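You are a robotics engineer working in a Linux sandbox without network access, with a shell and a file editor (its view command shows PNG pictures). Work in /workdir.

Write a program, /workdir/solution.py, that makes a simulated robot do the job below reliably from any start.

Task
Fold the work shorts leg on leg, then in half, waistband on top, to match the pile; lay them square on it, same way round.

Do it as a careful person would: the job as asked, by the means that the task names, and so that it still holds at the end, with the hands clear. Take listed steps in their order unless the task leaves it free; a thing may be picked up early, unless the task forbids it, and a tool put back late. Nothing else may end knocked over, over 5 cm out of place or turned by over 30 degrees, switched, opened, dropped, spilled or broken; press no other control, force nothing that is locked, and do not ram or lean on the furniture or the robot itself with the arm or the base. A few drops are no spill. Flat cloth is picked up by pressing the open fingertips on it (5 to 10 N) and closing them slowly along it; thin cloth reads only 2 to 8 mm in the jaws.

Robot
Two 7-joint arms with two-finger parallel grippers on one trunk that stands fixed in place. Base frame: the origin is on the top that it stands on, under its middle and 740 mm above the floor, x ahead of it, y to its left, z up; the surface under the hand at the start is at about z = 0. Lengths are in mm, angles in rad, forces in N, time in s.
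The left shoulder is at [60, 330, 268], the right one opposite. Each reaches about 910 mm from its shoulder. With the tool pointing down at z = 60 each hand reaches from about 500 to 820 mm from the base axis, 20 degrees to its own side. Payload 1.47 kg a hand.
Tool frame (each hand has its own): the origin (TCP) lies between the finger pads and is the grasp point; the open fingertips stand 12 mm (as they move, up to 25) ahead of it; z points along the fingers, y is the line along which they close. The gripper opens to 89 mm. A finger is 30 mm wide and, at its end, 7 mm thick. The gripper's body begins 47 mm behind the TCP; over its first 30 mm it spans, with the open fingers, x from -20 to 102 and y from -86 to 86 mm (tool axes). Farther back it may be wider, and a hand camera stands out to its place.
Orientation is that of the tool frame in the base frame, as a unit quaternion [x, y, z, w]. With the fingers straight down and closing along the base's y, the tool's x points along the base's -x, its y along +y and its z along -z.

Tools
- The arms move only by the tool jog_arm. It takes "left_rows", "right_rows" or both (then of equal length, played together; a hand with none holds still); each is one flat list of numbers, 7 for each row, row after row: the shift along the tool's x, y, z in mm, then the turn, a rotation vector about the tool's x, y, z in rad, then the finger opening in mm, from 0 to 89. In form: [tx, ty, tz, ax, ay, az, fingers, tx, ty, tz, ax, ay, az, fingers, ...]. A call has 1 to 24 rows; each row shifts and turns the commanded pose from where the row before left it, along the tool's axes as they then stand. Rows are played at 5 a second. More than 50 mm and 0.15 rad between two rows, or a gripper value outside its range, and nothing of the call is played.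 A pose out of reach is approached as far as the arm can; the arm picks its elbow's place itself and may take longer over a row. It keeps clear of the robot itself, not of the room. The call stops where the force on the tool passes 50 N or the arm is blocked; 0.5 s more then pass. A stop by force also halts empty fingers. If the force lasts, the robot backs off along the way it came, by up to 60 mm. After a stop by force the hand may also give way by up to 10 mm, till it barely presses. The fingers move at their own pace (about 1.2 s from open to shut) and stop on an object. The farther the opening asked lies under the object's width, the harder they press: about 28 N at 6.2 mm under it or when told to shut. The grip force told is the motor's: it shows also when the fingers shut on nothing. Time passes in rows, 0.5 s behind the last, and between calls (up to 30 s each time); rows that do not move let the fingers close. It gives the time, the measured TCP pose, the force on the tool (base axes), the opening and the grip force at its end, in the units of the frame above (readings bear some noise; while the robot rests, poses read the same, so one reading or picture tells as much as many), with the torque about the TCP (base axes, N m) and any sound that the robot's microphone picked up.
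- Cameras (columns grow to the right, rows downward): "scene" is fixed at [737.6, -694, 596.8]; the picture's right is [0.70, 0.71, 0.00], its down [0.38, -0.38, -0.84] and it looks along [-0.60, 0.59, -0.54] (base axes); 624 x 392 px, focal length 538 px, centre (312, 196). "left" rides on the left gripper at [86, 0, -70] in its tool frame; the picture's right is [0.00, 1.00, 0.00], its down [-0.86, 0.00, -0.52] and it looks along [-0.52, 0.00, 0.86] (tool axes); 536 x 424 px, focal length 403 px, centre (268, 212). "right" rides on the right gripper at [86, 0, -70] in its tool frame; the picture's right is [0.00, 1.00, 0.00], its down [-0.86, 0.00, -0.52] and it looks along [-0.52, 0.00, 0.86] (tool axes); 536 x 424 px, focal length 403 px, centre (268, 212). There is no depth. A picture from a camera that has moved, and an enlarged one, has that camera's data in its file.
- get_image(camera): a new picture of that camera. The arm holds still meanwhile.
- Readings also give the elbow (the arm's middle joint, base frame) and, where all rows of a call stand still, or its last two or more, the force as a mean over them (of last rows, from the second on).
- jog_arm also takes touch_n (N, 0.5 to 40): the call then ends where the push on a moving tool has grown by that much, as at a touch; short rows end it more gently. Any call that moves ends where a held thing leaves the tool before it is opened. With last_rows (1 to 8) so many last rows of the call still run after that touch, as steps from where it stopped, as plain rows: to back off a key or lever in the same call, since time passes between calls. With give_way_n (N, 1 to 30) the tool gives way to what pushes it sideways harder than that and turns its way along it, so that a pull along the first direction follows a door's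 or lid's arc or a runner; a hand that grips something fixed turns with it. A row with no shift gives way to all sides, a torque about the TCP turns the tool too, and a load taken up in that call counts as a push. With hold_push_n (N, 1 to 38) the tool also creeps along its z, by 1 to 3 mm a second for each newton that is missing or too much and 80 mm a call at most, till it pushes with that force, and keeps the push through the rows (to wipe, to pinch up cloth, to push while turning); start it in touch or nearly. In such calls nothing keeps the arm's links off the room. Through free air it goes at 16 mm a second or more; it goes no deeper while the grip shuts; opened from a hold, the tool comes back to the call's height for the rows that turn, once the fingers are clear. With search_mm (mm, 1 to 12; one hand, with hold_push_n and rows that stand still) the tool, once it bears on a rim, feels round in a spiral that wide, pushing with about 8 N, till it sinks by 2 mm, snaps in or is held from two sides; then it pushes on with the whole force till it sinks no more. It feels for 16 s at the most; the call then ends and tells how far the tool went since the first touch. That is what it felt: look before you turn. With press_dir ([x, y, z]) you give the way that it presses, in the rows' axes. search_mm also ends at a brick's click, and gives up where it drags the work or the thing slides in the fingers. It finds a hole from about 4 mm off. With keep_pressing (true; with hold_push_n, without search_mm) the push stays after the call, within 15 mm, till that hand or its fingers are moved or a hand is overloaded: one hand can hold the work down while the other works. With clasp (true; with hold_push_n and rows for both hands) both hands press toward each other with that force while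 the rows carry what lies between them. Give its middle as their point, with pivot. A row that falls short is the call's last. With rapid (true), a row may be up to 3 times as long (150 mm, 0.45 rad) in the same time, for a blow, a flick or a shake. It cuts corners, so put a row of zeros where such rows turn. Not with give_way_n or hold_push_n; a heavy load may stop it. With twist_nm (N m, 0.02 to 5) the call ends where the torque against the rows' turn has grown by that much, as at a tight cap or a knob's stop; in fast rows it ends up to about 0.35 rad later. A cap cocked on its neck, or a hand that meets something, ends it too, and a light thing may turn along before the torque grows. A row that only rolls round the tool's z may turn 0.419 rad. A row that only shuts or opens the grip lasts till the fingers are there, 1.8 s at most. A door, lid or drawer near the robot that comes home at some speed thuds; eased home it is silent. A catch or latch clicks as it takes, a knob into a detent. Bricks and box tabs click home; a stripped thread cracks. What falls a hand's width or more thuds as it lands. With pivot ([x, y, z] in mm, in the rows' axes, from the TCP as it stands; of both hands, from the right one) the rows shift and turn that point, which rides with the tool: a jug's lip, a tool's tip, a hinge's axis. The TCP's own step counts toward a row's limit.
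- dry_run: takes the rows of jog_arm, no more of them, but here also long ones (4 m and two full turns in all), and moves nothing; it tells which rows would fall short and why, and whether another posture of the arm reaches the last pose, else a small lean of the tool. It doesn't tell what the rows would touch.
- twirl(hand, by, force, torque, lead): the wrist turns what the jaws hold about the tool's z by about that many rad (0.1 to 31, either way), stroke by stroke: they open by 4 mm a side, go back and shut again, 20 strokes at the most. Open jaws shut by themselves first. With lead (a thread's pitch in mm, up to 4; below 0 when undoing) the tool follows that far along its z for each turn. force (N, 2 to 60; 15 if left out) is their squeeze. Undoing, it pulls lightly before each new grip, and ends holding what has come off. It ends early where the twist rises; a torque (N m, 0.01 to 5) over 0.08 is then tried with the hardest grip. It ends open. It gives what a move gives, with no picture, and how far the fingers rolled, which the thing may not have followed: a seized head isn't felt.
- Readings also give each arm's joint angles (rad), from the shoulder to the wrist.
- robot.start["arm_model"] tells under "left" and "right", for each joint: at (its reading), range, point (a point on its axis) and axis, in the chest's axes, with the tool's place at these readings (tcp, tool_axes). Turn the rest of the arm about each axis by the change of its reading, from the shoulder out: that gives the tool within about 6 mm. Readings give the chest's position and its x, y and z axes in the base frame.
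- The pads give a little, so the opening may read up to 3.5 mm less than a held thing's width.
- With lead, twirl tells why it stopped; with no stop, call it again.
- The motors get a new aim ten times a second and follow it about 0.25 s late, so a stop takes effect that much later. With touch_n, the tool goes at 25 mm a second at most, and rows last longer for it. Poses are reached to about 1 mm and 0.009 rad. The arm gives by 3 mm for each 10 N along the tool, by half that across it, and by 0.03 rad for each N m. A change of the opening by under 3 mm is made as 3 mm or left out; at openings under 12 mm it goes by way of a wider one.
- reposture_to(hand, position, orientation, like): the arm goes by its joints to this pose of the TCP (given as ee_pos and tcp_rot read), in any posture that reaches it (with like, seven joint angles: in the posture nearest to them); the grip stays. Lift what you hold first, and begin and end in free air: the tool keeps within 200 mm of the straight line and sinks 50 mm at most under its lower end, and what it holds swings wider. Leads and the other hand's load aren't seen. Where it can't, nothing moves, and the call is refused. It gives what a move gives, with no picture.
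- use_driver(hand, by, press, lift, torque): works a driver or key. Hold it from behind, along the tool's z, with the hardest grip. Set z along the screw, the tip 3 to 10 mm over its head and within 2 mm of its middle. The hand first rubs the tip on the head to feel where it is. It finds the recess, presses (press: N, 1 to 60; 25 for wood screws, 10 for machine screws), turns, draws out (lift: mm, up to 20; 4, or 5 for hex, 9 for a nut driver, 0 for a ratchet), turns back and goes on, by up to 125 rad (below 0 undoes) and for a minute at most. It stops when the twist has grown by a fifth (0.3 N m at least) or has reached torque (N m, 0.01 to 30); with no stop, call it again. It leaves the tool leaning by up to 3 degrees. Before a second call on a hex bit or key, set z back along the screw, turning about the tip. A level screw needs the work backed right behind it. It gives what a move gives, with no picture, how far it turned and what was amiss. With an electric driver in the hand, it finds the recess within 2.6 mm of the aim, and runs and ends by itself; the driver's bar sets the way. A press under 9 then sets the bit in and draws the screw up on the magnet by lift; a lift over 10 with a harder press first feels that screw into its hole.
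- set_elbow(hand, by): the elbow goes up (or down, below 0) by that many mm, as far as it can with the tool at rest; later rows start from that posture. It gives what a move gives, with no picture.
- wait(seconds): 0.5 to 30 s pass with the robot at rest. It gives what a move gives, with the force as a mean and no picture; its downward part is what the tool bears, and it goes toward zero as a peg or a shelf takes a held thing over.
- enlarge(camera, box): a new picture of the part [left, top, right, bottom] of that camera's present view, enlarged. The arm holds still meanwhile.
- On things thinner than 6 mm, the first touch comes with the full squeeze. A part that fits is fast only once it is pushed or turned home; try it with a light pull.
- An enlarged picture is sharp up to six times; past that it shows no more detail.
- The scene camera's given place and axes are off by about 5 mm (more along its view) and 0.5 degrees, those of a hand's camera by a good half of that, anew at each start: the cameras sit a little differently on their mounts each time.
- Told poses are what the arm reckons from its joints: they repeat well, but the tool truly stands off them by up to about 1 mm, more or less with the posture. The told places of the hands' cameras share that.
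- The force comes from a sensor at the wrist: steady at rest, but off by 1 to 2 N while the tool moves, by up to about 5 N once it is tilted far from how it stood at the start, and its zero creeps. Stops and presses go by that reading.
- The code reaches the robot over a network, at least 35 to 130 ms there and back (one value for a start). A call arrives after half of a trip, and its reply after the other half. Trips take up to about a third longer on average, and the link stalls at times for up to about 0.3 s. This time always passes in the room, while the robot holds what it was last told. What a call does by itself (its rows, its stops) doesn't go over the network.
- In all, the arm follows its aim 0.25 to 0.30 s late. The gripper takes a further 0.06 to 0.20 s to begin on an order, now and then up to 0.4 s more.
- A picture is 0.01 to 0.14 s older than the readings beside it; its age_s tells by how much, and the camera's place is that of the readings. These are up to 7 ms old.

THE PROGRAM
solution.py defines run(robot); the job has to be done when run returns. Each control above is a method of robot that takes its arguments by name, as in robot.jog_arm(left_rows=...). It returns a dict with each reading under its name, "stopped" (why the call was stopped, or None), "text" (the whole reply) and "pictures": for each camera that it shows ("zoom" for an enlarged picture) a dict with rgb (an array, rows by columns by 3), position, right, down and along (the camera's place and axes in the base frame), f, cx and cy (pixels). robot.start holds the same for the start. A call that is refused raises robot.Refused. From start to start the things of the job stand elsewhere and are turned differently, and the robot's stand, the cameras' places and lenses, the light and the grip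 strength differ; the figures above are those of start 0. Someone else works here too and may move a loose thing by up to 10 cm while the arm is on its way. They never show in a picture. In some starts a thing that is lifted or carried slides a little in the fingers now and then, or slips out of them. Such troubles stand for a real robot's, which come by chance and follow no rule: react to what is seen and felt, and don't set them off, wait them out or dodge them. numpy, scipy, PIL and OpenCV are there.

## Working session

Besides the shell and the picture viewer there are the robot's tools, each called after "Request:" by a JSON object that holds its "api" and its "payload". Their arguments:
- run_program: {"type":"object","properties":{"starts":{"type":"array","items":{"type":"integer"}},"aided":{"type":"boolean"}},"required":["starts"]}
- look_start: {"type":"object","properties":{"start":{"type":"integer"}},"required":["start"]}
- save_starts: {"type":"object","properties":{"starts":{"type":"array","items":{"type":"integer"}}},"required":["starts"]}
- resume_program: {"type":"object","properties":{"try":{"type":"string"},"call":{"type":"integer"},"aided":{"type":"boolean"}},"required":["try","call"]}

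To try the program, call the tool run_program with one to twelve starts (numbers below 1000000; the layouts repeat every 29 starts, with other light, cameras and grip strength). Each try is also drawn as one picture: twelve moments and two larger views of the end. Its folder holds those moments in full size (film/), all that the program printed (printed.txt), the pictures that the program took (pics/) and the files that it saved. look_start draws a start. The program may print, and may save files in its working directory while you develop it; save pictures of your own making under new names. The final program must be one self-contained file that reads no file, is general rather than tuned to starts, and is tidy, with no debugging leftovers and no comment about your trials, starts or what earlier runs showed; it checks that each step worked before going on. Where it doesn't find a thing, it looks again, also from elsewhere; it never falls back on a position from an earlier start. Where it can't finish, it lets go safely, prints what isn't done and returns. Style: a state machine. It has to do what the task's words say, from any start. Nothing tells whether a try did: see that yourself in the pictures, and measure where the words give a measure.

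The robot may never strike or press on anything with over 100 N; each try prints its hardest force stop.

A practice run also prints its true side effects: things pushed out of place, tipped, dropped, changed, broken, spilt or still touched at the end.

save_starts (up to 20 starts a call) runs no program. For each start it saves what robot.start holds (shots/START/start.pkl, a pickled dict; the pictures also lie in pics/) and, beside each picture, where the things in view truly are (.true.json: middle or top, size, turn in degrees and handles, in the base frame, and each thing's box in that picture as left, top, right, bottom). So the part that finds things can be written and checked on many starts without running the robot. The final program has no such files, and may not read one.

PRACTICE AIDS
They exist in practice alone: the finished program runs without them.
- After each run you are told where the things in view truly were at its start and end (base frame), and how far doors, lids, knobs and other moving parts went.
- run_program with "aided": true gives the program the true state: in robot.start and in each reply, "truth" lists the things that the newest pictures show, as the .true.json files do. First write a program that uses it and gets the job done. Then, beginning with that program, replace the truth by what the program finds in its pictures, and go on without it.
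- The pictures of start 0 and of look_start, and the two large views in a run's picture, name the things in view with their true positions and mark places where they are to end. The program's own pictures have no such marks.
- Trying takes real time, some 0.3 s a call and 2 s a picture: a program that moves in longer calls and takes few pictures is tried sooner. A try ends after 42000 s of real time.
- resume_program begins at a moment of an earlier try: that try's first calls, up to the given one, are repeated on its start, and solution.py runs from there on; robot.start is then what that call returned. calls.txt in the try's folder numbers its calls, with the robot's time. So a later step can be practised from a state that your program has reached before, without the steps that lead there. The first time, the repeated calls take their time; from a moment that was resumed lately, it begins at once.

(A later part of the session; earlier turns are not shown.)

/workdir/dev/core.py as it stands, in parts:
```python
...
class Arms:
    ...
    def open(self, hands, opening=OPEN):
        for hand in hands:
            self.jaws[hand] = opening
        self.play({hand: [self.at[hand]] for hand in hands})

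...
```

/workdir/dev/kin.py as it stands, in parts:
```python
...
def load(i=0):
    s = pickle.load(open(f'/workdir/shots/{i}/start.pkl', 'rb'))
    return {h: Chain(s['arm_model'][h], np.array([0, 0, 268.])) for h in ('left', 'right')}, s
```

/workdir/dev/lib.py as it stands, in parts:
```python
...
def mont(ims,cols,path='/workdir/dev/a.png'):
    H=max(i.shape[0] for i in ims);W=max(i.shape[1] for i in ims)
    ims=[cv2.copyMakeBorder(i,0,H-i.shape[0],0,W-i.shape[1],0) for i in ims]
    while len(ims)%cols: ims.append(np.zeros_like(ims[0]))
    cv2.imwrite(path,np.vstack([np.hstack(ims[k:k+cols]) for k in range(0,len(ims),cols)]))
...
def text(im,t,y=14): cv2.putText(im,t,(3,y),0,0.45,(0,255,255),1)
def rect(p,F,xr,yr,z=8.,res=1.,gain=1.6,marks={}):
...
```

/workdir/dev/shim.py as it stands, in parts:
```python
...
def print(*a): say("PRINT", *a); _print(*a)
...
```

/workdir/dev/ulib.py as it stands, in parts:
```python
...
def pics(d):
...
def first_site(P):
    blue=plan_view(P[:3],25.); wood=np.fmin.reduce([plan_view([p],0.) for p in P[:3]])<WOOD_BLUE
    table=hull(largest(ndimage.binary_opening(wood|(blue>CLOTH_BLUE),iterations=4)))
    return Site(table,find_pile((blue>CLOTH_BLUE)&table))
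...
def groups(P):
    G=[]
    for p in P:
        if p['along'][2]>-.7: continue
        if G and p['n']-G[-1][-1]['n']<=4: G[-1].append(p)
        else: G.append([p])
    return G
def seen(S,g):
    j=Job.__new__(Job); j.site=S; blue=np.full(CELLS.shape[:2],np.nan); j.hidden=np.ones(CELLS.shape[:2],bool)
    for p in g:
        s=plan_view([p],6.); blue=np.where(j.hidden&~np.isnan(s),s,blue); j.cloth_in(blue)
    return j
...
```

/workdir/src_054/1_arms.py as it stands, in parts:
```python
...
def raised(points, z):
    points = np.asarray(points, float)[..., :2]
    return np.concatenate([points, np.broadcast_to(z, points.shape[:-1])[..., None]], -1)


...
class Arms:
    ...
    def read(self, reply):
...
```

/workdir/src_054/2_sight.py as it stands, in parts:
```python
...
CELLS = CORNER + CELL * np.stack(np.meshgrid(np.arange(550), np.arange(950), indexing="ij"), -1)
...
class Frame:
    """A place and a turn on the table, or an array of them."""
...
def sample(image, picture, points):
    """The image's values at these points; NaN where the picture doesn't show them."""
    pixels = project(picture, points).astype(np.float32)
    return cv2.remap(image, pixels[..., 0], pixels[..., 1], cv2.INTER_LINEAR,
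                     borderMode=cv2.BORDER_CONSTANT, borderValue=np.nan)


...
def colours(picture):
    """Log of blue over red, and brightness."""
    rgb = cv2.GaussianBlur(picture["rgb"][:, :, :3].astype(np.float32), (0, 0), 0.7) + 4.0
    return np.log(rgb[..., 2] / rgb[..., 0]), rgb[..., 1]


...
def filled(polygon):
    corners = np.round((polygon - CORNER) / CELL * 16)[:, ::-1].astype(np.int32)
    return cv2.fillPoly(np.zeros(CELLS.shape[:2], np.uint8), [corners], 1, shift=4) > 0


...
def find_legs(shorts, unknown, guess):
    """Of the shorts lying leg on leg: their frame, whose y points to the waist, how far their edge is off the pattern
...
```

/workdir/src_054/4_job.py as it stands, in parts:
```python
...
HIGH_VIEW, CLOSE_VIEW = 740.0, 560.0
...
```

View /workdir/dev/a.png

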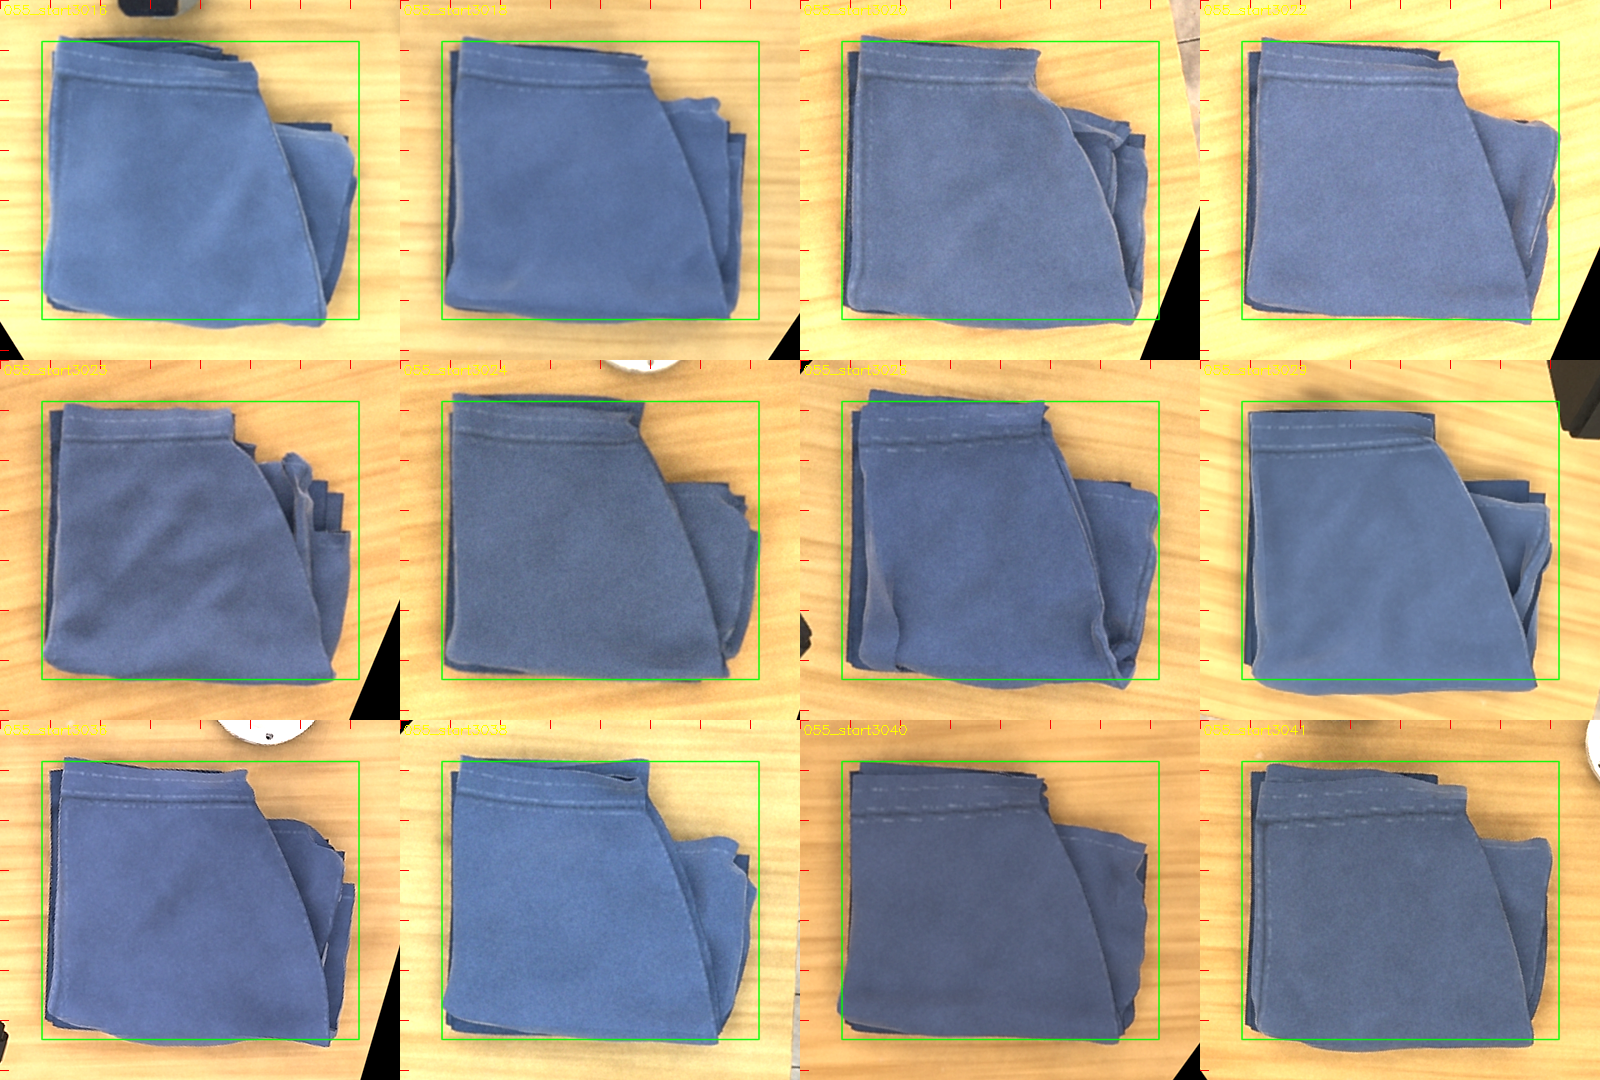

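```bash
cd /workdir && ls runs/055_start3023/film | tail -4; python3 - <<'E'
from PIL import Image
import glob
ims=[]
for s in (3023,3026,3029,3038):
    im=Image.open(f'runs/055_start{s}/film.png'); print(im.size)
    w,h=im.size
    ims.append(im.crop((0,int(h*0.58),w,h)))
W=ims[0].width;H=sum(i.height for i in ims)
o=Image.new('RGB',(W,H));y=0
for i in ims:o.paste(i,(0,y));y+=i.height
o.thumbnail((1500,1800));o.save('dev/b.png');print(o.size)
E
```

```text
08_313s.png
09_440s.png
10_550s.png
11_652s.png
(1280, 1000)
(1280, 1000)
(1280, 1000)
(1280, 1000)
(1280, 1680)
```

View /workdir/dev/b.png

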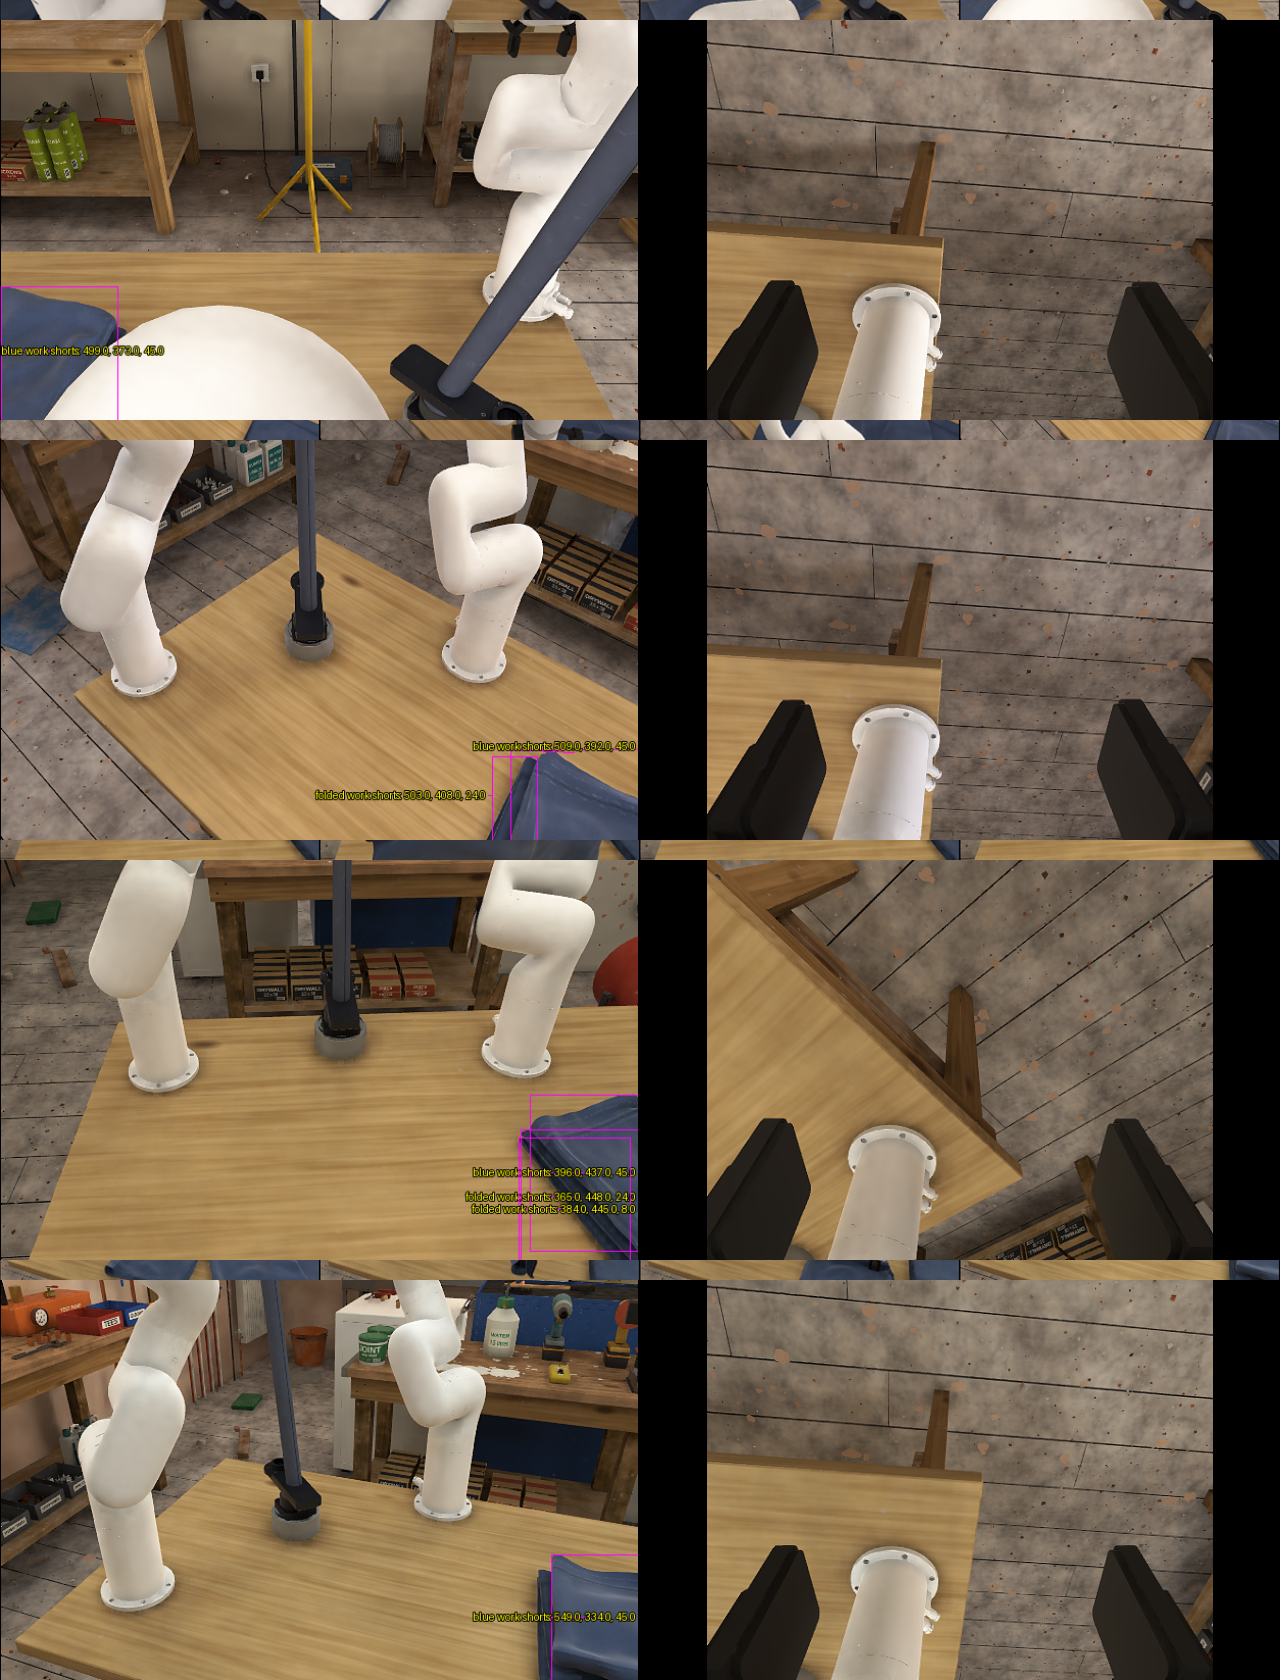

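```bash
cd /workdir && cat dev/fnum.py; cat dev/fins.py | head -40; grep -n "STICKING_OUT\|OFF_EDGE" solution.py; python3 - <<'E'
from PIL import Image
import glob
o=Image.new('RGB',(804*2,636*2))
for k,s in enumerate(('055_start3023','055_start3026','055_start3029','054_start3035')):
    f=sorted(glob.glob(f'runs/{s}/pics/*.png'))[-1]
    o.paste(Image.open(f).convert('RGB').resize((804,636),Image.LANCZOS),(804*(k%2),636*(k//2)))
o.save('dev/b.png')
E
```

```text
exec(open('/workdir/dev/ulib.py').read())
D=pickle.load(open('/workdir/dev/fins.pkl','rb')); R=[]
TRUE=np.array([(-3,-3),(277,-3),(295,35),(304,184),(287,184),(287,197),(211,197),(190,224),(190,266),(-3,266)],float)
for k,v in D.items():
    if sys.argv[1:] and k[:3] not in sys.argv[1:]: continue
    F=Frame(*v['F']); m=ndimage.binary_opening(plan_view([v['b']],47.)>CLOTH_BLUE,iterations=2); d=-depth_in(filled(F(*TRUE.T)))
    m=largest(m&(d<110)); x,y=F.local(CELLS[m]).T; dd=d[m]
    ch=-depth_in(hull(filled(F(*TRUE.T))))[m].max()
    R.append([y.max()-266,-3-y.min(),-3-x.min(),x.max()-304,y[x>235].max()-197,dd[(x>190)&(y>184)].max(),ch])
    print(k.ljust(9),*[f'{a:3.0f}' for a in R[-1]],end=' |  ' if len(R)%3 else '\n')
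print('\nwaist fold straight outer hem notchdist hull'); print(np.round(np.percentile(R,[25,50,75,90],axis=0)))
# collects (before, after) pictures of all finals into dev/fins.pkl
exec(open('/workdir/dev/ulib.py').read())
import re
out=pickle.load(open('/workdir/dev/fins.pkl','rb')) if os.path.exists('/workdir/dev/fins.pkl') else {}
for d in sorted(sum([glob.glob(f'/workdir/runs/{n}_*') for n in sys.argv[1:]],[])):
    d=os.path.basename(d); src=open(f'/workdir/runs/{d}/solution.py').read()
    par=(re.search(r'^FOLD = (\S+)',src,re.M).group(1),re.search(r'lane = Frame\(site.pile\((.*?)\+',src).group(1))
    if os.path.exists(f'/workdir/runs/{d}/log.pkl'):
        L=load(d); P=[dict(it['pic'],tag=it['tag'],n=it['call'],keys=keys(it)) for it in L if it['tag'] in('survey','halve','check')]
        C=close(P); pairs=[(a,b) for a,b in zip(C,C[1:]) if a['tag']=='halve' and b['tag']=='check']
    else:
        P=pics(d); C=close(P); pairs=[(a,b) for a,b in zip(C,C[1:]) if b['n']-a['n']<45]
    if not pairs: continue
    S=first_site(P)
    for k,(a,b) in enumerate(pairs):
        F=find_pile((plan_view([a],28.)>CLOTH_BLUE)&(S.table>-40),S.pile(*PILE_MIDDLE)) or S.pile
        out[d[:3]+'_'+d[9:]+'abcdefgh'[k]*(len(pairs)>1)]=dict(a=a,b=b,F=(F.origin,F.turn),par=par)
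pickle.dump(out,open('/workdir/dev/fins.pkl','wb'))
print(Counter((k[:3],v['par']) for k,v in out.items()))
808:STICKING_OUT, OFF_EDGE = 15.0, 25.0        # what a neat fold allows: beyond the pile, and off each of its edges
1264:        if over.max() > STICKING_OUT or over.sum(0).max() > OFF_EDGE:
1266:        if beyond[cells[:, 1] > PIECE_HEMS].max(initial=0.0) > OFF_EDGE:
```

View /workdir/dev/b.png

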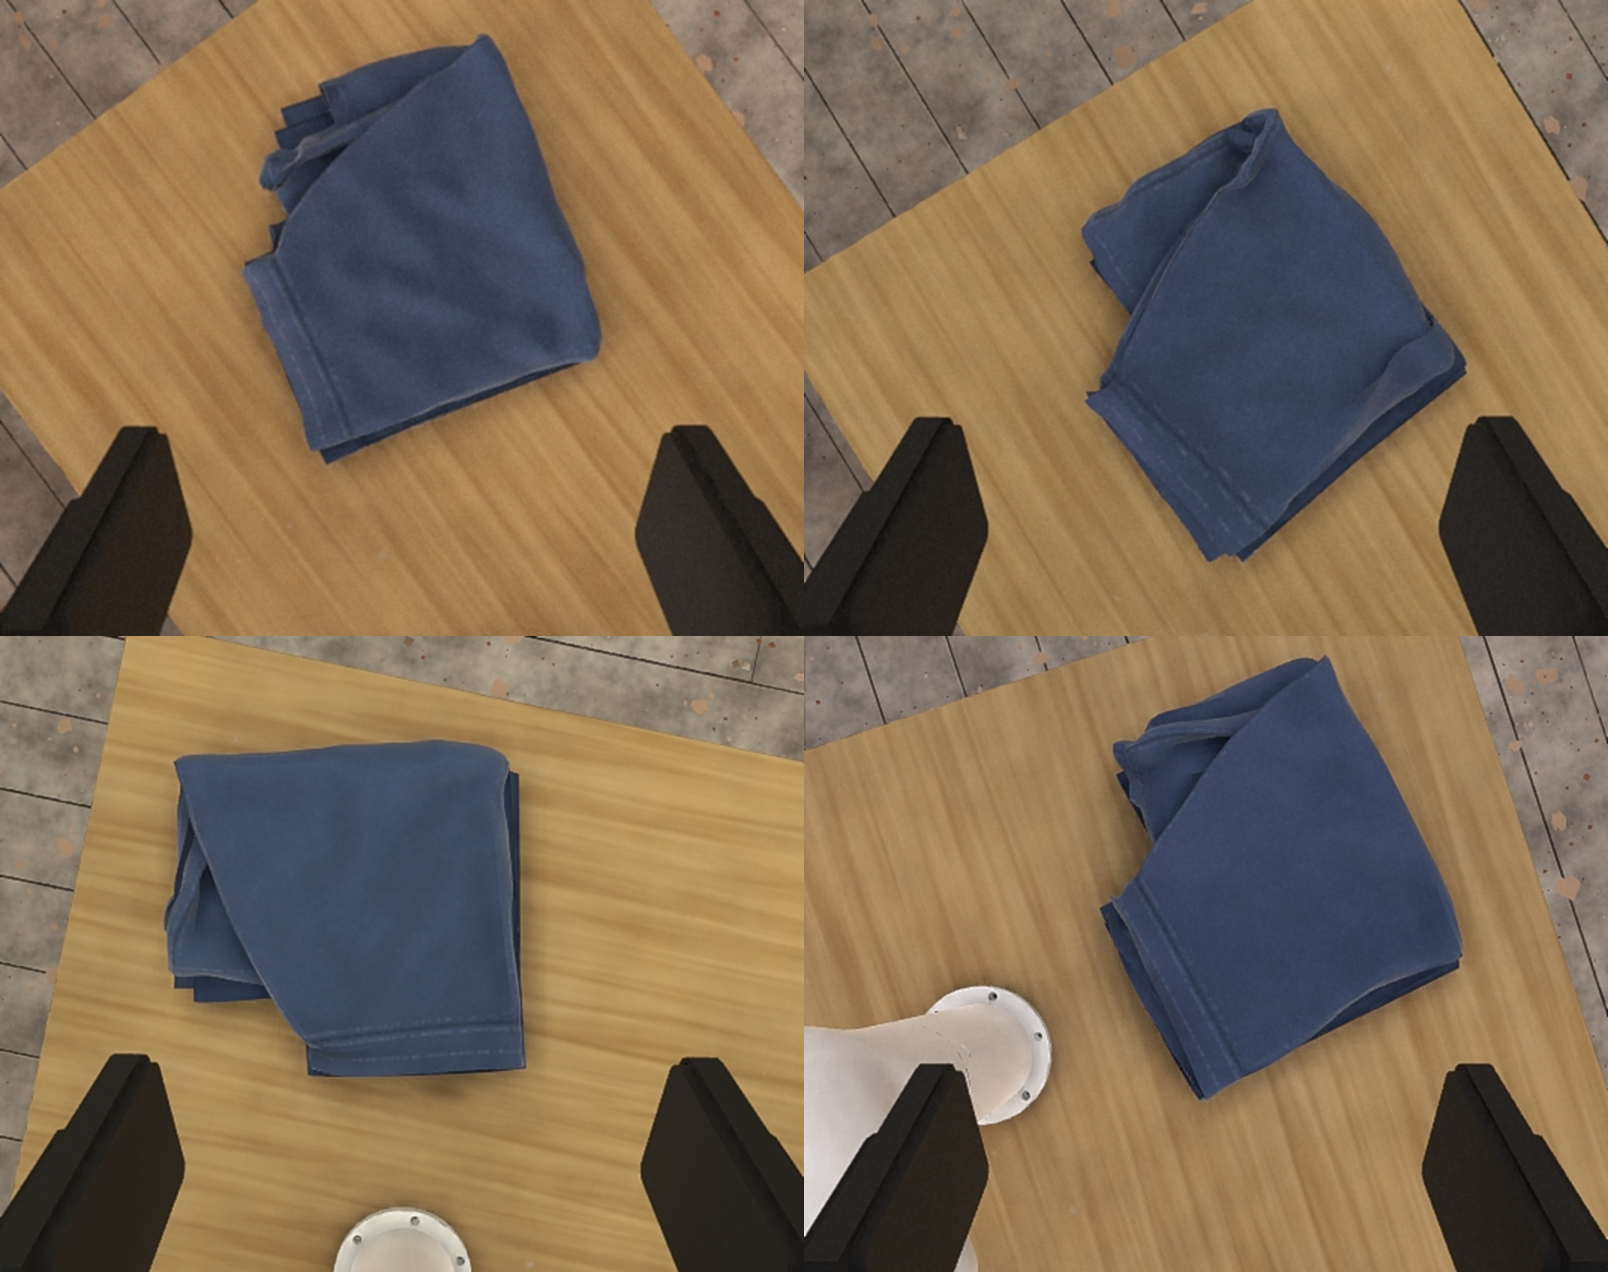

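```bash
cd /workdir; cat dev/ulib.py; cat dev/ulegs2.py; grep -n "def find_legs" -A32 solution.py; sed -n 795,820p solution.py
```

```text
# helpers for unaided runs (pics/ only)
exec(open('/workdir/dev/lib.py').read())
import os
def pics(d):
    out=[]; tint={}
    for f in sorted(glob.glob(f'/workdir/runs/{d}/pics/*.png'),key=lambda f:int(os.path.basename(f).split('_')[0])):
        n,cam=os.path.basename(f)[:-4].split('_')[:2]
        if int(n)==0: continue
        p=json.load(open(f[:-3]+'json')); p.update({k:np.array(p[k],float) for k in ("position","right","down","along")})
        p['rgb']=cv2.imread(f)[:,:,::-1].copy(); p['n']=int(n); p['cam']=cam
        p['tint']=tint[cam]=cloth_tint(p) or tint.get(cam,.43); out.append(p)
    return out
def first_site(P):
    blue=plan_view(P[:3],25.); wood=np.fmin.reduce([plan_view([p],0.) for p in P[:3]])<WOOD_BLUE
    table=hull(largest(ndimage.binary_opening(wood|(blue>CLOTH_BLUE),iterations=4)))
    return Site(table,find_pile((blue>CLOTH_BLUE)&table))
def close(P): return [p for p in P if p['along'][2]<-.7 and abs(p['position'][2]-CLOSE_VIEW)<15]
def groups(P):
    G=[]
    for p in P:
        if p['along'][2]>-.7: continue
        if G and p['n']-G[-1][-1]['n']<=4: G[-1].append(p)
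        else: G.append([p])
    return G
def seen(S,g):
    j=Job.__new__(Job); j.site=S; blue=np.full(CELLS.shape[:2],np.nan); j.hidden=np.ones(CELLS.shape[:2],bool)
    for p in g:
        s=plan_view([p],6.); blue=np.where(j.hidden&~np.isnan(s),s,blue); j.cloth_in(blue)
    return j
_s=open('/workdir/src/2_sight.py').read(); exec(_s[_s.index('def band_shows'):_s.index('def waist_grips')].replace('np.max(contrast, 0) > 0.03','np.max(contrast,0)').replace('band_shows','band_c'))
exec(open('/workdir/dev/ulib.py').read())
ims=[]
for d in sys.argv[1:]:
    P=pics(d); S=first_site(P); G=groups(P)
    for k,g in enumerate(G):
        L=[p for p in g if abs(p['position'][2]-CLOSE_VIEW-60)<15]
        if not L: continue
        for p in (G[k-1][0],L[0]):
            im,to=rect(p,Frame(np.zeros(2),-QUARTER),(-520,330),(0,800),z=8,res=3.,gain=1.3); text(im,f"{d[9:]} {p['n']}"); ims.append(im)
mont(ims,6)
558:def find_legs(shorts, unknown, guess):
559-    """Of the shorts lying leg on leg: their frame, whose y points to the waist, how far their edge is off the pattern
560-    at worst, and how far out their hems reach."""
561-    rim, off = outline(PATTERN * (1, -1), 5.0), edge_distance(shorts, unknown)
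562-    upper = rim[:, 1] > -CROTCH
563-    legs = fit(off, rim, guess, np.where(upper, 1.0, 0.4))
564-    missing = np.nanmax(lookup(off, legs(*rim.T)) * np.where(upper, 1.0, 0.6), initial=0.0)
565-    room = np.vstack([PATTERN[:-2], (0.0, LENGTH)]) * (1, -1)
566-    jutting = -depth_in(filled(legs(*room.T)))[shorts].min()
567-    out, up = legs.local(CELLS[shorts]).T
568-    return legs, max(missing, 0.7 * jutting), out[up < 70.0 - LENGTH].max(initial=HEM - 10.0)
569-
570-
571-def hanging_cloth(picture):
572-    """In a level picture: how much each pixel is cloth, and its ray."""
573-    across, down = slopes(picture)
574-    rays = picture["along"] + across[..., None] * picture["right"] + down[..., None] * picture["down"]
575-    bright = colours(picture)[1]
576-    least = np.interp(bright, (15.0, 40.0, 110.0, 150.0), (-0.58, -0.44, -0.36, -0.1))
577-    shade = np.clip((blueness(picture) - least) / 0.12 + 0.5, 0.0, 1.0).astype(np.float32)
578-    return shade, rays
579-
580-
581-def hanging_end(picture):
582-    """The rays to the hanging cloth's lowest point and to the middle of the cloth round it; None if there is none."""
583-    shade, rays = hanging_cloth(picture)
584-    over_pile = rays[..., 2] > (40.0 - picture["position"][2]) / 1150.0
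585-    labels, _ = ndimage.label(ndimage.binary_opening((shade > 0.5) & over_pile, iterations=3))
586-    above = np.bincount(labels[rays[..., 2] > 0.25], minlength=2)[1:]
587-    if above.max() < 700:
588-        return None
589-    cloth = rays[labels == 1 + np.argmax(above)]
590-    tip = cloth[cloth[:, 2] < cloth[:, 2].min() + 0.004]
def course(at):
    """The bearing from the right hand to the left one."""
    return QUARTER + wrap(angle_of(at["left"][:2] - at["right"][:2]) - QUARTER)


# ---------------------------------------------------------------- handling cloth

TOP = 880.0                      # the height of the hand that the shorts hang from
HIGH_VIEW, CLOSE_VIEW = 740.0, 560.0
CORNER_PINCH, DEEP_PINCH = 56.0, 74.0      # how much cloth the jaws gather
STROKES = 4                      # with which the legs are drawn together, at most
LEGS_OFF = 24.0                  # legs farther than this from the pattern don't lie on each other
WAIST_OFF = 15.0                 # a waistband farther than this from the pattern is tucked in or turned over
STICKING_OUT, OFF_EDGE = 15.0, 25.0        # what a neat fold allows: beyond the pile, and off each of its edges
BOTH_PANELS = 3.1                # jaws that read less on the first fold hold only half of its layers
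BOTH_LEGS = 5.4                  # jaws that read less on the second fold hold only one leg


class Hands(Arms):
    """Looking, pinching, carrying and laying down."""

    def __init__(self, robot):
        super().__init__(robot)
        self.site = None
        self.tints = {hand: 0.43 for hand in HANDS}
```

```bash
cd /workdir && grep -n "def rect" -A10 dev/lib.py; cat > dev/ulegs3.py <<'E'
exec(open('/workdir/dev/ulib.py').read())
ims=[];out={}
for d in sys.argv[1:]:
    P=pics(d); S=first_site(P); G=groups(P)
    for k,g in enumerate(G):
        L=[p for p in g if abs(p['position'][2]-CLOSE_VIEW-60)<15]
        if not L: continue
        j=seen(S,L)
        if not j.shorts.any(): continue
        c=CELLS[j.shorts].mean(0); best=None
        for t in np.arange(0,2*np.pi,0.3):
            F=Frame(c,t); F=Frame(F(-130,250),t)
            r=find_legs(j.shorts,j.unknown|(S.table<0),F)
            if best is None or r[1]<best[1]: best=r
        out[f"{d[9:]} {L[0]['n']}"]=dict(L=L,F=(best[0].origin,best[0].turn),off=best[1],hems=best[2],prev=G[k-1] if k else None)
        im,to=rect(L[0],best[0],(-30,330),(-500,30),z=10,res=1.4,gain=1.6); text(im,f"{d[9:]} {L[0]['n']} off {best[1]:.0f} h {best[2]:.0f}"); ims.append(im)
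pickle.dump(out,open('/workdir/dev/legs3.pkl','wb'))
mont(ims,6)
E
timeout 560 python3 dev/ulegs3.py $(cd runs; ls -d 054_* 055_*)
```

```text
25:def rect(p,F,xr,yr,z=8.,res=1.,gain=1.6,marks={}):
26-    g=np.stack(np.meshgrid(np.arange(*xr,res),np.arange(yr[1],yr[0],-res)),-1)
27-    px=project(p,raised(F(g[...,0],g[...,1]),z)).astype(np.float32)
28-    im=np.clip(cv2.remap(bgr(p),px[...,0],px[...,1],cv2.INTER_CUBIC)*gain,0,255).astype(np.uint8)
29-    to=lambda X:np.stack([(F.local(X)[...,0]-xr[0])/res,(yr[1]-F.local(X)[...,1])/res],-1)
30-    for n,v in marks.items():
31-        u=tuple(int(a) for a in to(np.asarray(v,float))); cv2.circle(im,u,3,(0,0,255),-1); cv2.putText(im,n,u,0,.5,(0,255,0),1)
32-    for k in range(0,2000,int(50/res)): cv2.line(im,(k,0),(k,8),(0,0,255)); cv2.line(im,(0,k),(8,k),(0,0,255))
33-    return im,to
34-def poly(im,to,X,col=(0,255,0)): cv2.polylines(im,[np.round(to(X)*8).astype(np.int32)],True,col,1,cv2.LINE_AA,3)
```

View /workdir/dev/a.png

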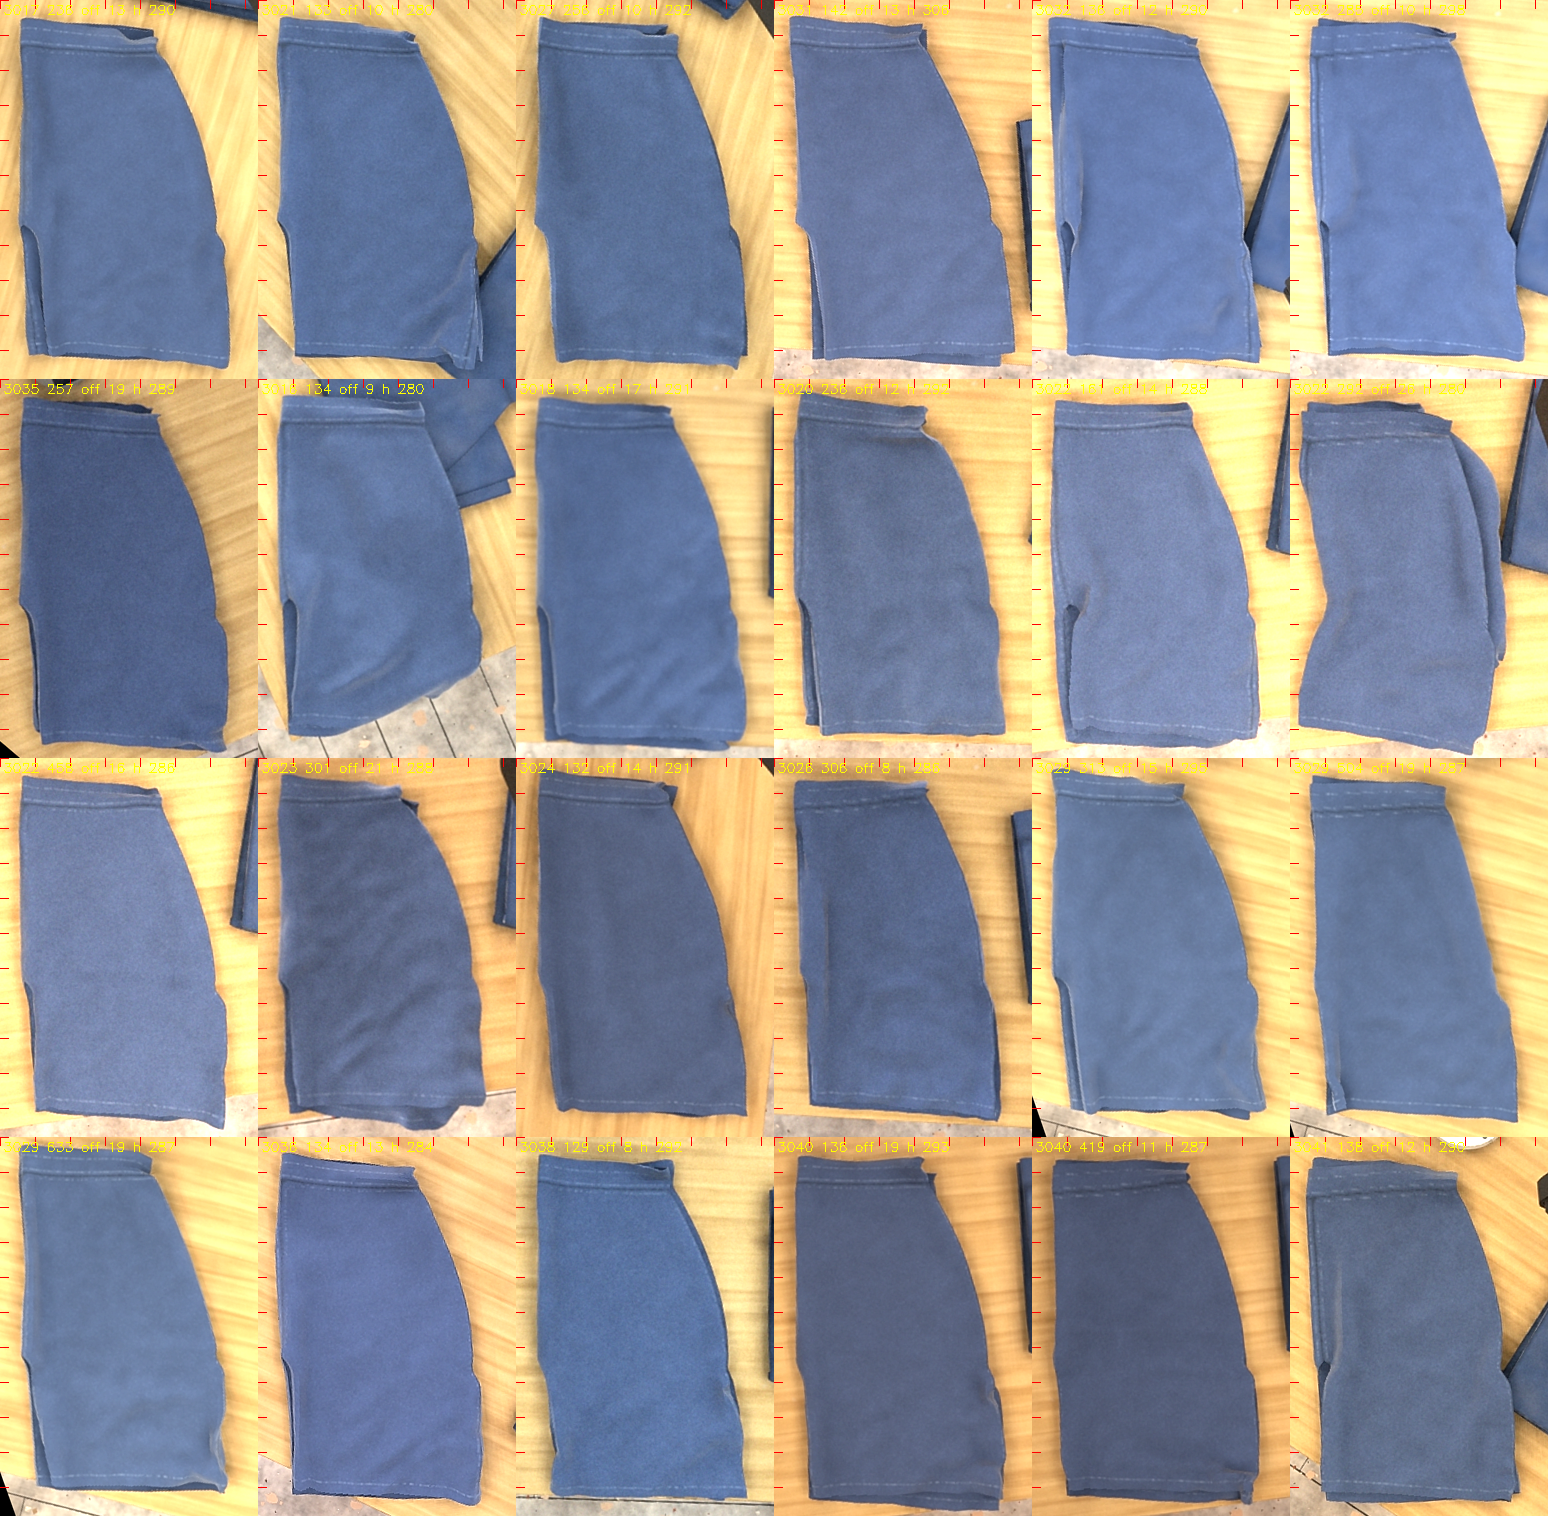

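```bash
cd /workdir && cat > dev/ripple.py <<'E'
exec(open('/workdir/dev/ulib.py').read())
D=pickle.load(open('/workdir/dev/fins.pkl','rb'))
def ripple(picture,area,z):
    light=np.nan_to_num(np.log(sample(colours(picture)[1],picture,raised(CELLS,z))),nan=4.)
    waves=ndimage.gaussian_filter(light,2.0)-ndimage.gaussian_filter(light,5.0)
    return waves[area].std()
def ripple2(picture,area,z):
    light=np.nan_to_num(np.log(sample(colours(picture)[1],picture,raised(CELLS,z))))*area
    fine,coarse=(ndimage.gaussian_filter(light,s)[area]/ndimage.gaussian_filter(1.0*area,s)[area] for s in (2.0,8.0))
    return np.std(fine-coarse)
R=[]
for k,v in D.items():
    F=Frame(*v['F']); area=filled(F([35,235,170,35],[25,25,195,195]))
    R.append((ripple2(v['b'],area,50.),k,F,v))
R.sort(key=lambda r:-r[0])
print(len(R),' '.join(f'{k}:{1000*r:.0f}' for r,k,_,_ in R))
ims=[]
for r,k,F,v in R[:24]:
    im,to=rect(v['b'],F,(-30,330),(-40,300),z=47,res=1.35,gain=1.6); text(im,f'{k} {1000*r:.0f}'); ims.append(im)
mont(ims,6)
L=pickle.load(open('/workdir/dev/legs3.pkl','rb'))
print([(k,round(1000*ripple2(v['L'][0],filled(Frame(*v['F'])([45,170,235,245,60],[-70,-70,-270,-410,-410])),10.))) for k,v in L.items()])
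E
timeout 560 python3 dev/ripple.py
```

```text
94 048_1040:41 055_3023:37 038_315:32 038_301:26 042_316a:25 055_3026:24 048_1035:24 045_59:23 045_112:22 042_84:22 038_307a:21 051_2027:21 042_90:20 045_64:19 038_316:18 055_3029a:18 042_60:18 045_73:17 055_3016:17 054_3032a:17 055_3029c:16 051_2021:16 055_3029b:16 051_2013b:16 037_55:15 042_316b:15 051_2004:15 042_301:15 054_3032b:15 038_306:15 048_1015:15 042_63:14 048_1055:14 051_2000b:14 055_3036:14 055_3020:14 042_67:14 048_1005:13 038_310a:13 037_42:13 051_2000a:13 055_3018:13 045_113:13 055_3024:13 038_317:13 037_36:12 038_310b:12 048_1020:12 042_83:12 037_58:12 051_2023:11 054_3027:11 051_2013a:11 048_1010:11 055_3041:11 054_3021:11 048_1000:11 055_3040b:11 054_3035:11 048_1030:11 051_2019:11 054_3031:11 037_57:10 048_1045:10 038_290:10 051_2009:10 051_2010:10 038_313:10 055_3038:10 055_3040a:10 051_2018:10 038_311:10 037_51:10 045_92:10 045_70:10 038_307b:10 045_119:10 042_307:10 051_2003a:10 055_3022a:10 051_2008:9 048_1050:9 051_2003b:9 045_65:9 037_39:9 038_308:9 055_3022b:9 054_3017:9 037_43:9 037_61:9 038_300:9 037_53:9 048_1025:8 042_62:8
[('3017 236', 11), ('3021 133', 12), ('3027 256', 11), ('3031 142', 10), ('3032 136', 12), ('3032 285', 12), ('3035 257', 9), ('3016 134', 24), ('3018 134', 17), ('3020 236', 15), ('3022 161', 10), ('3022 292', 17), ('3022 458', 9), ('3023 301', 26), ('3024 132', 12), ('3026 306', 15), ('3029 313', 13), ('3029 504', 11), ('3029 633', 12), ('3036 134', 11), ('3038 129', 11), ('3040 136', 9), ('3040 419', 10), ('3041 138', 14)]
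```

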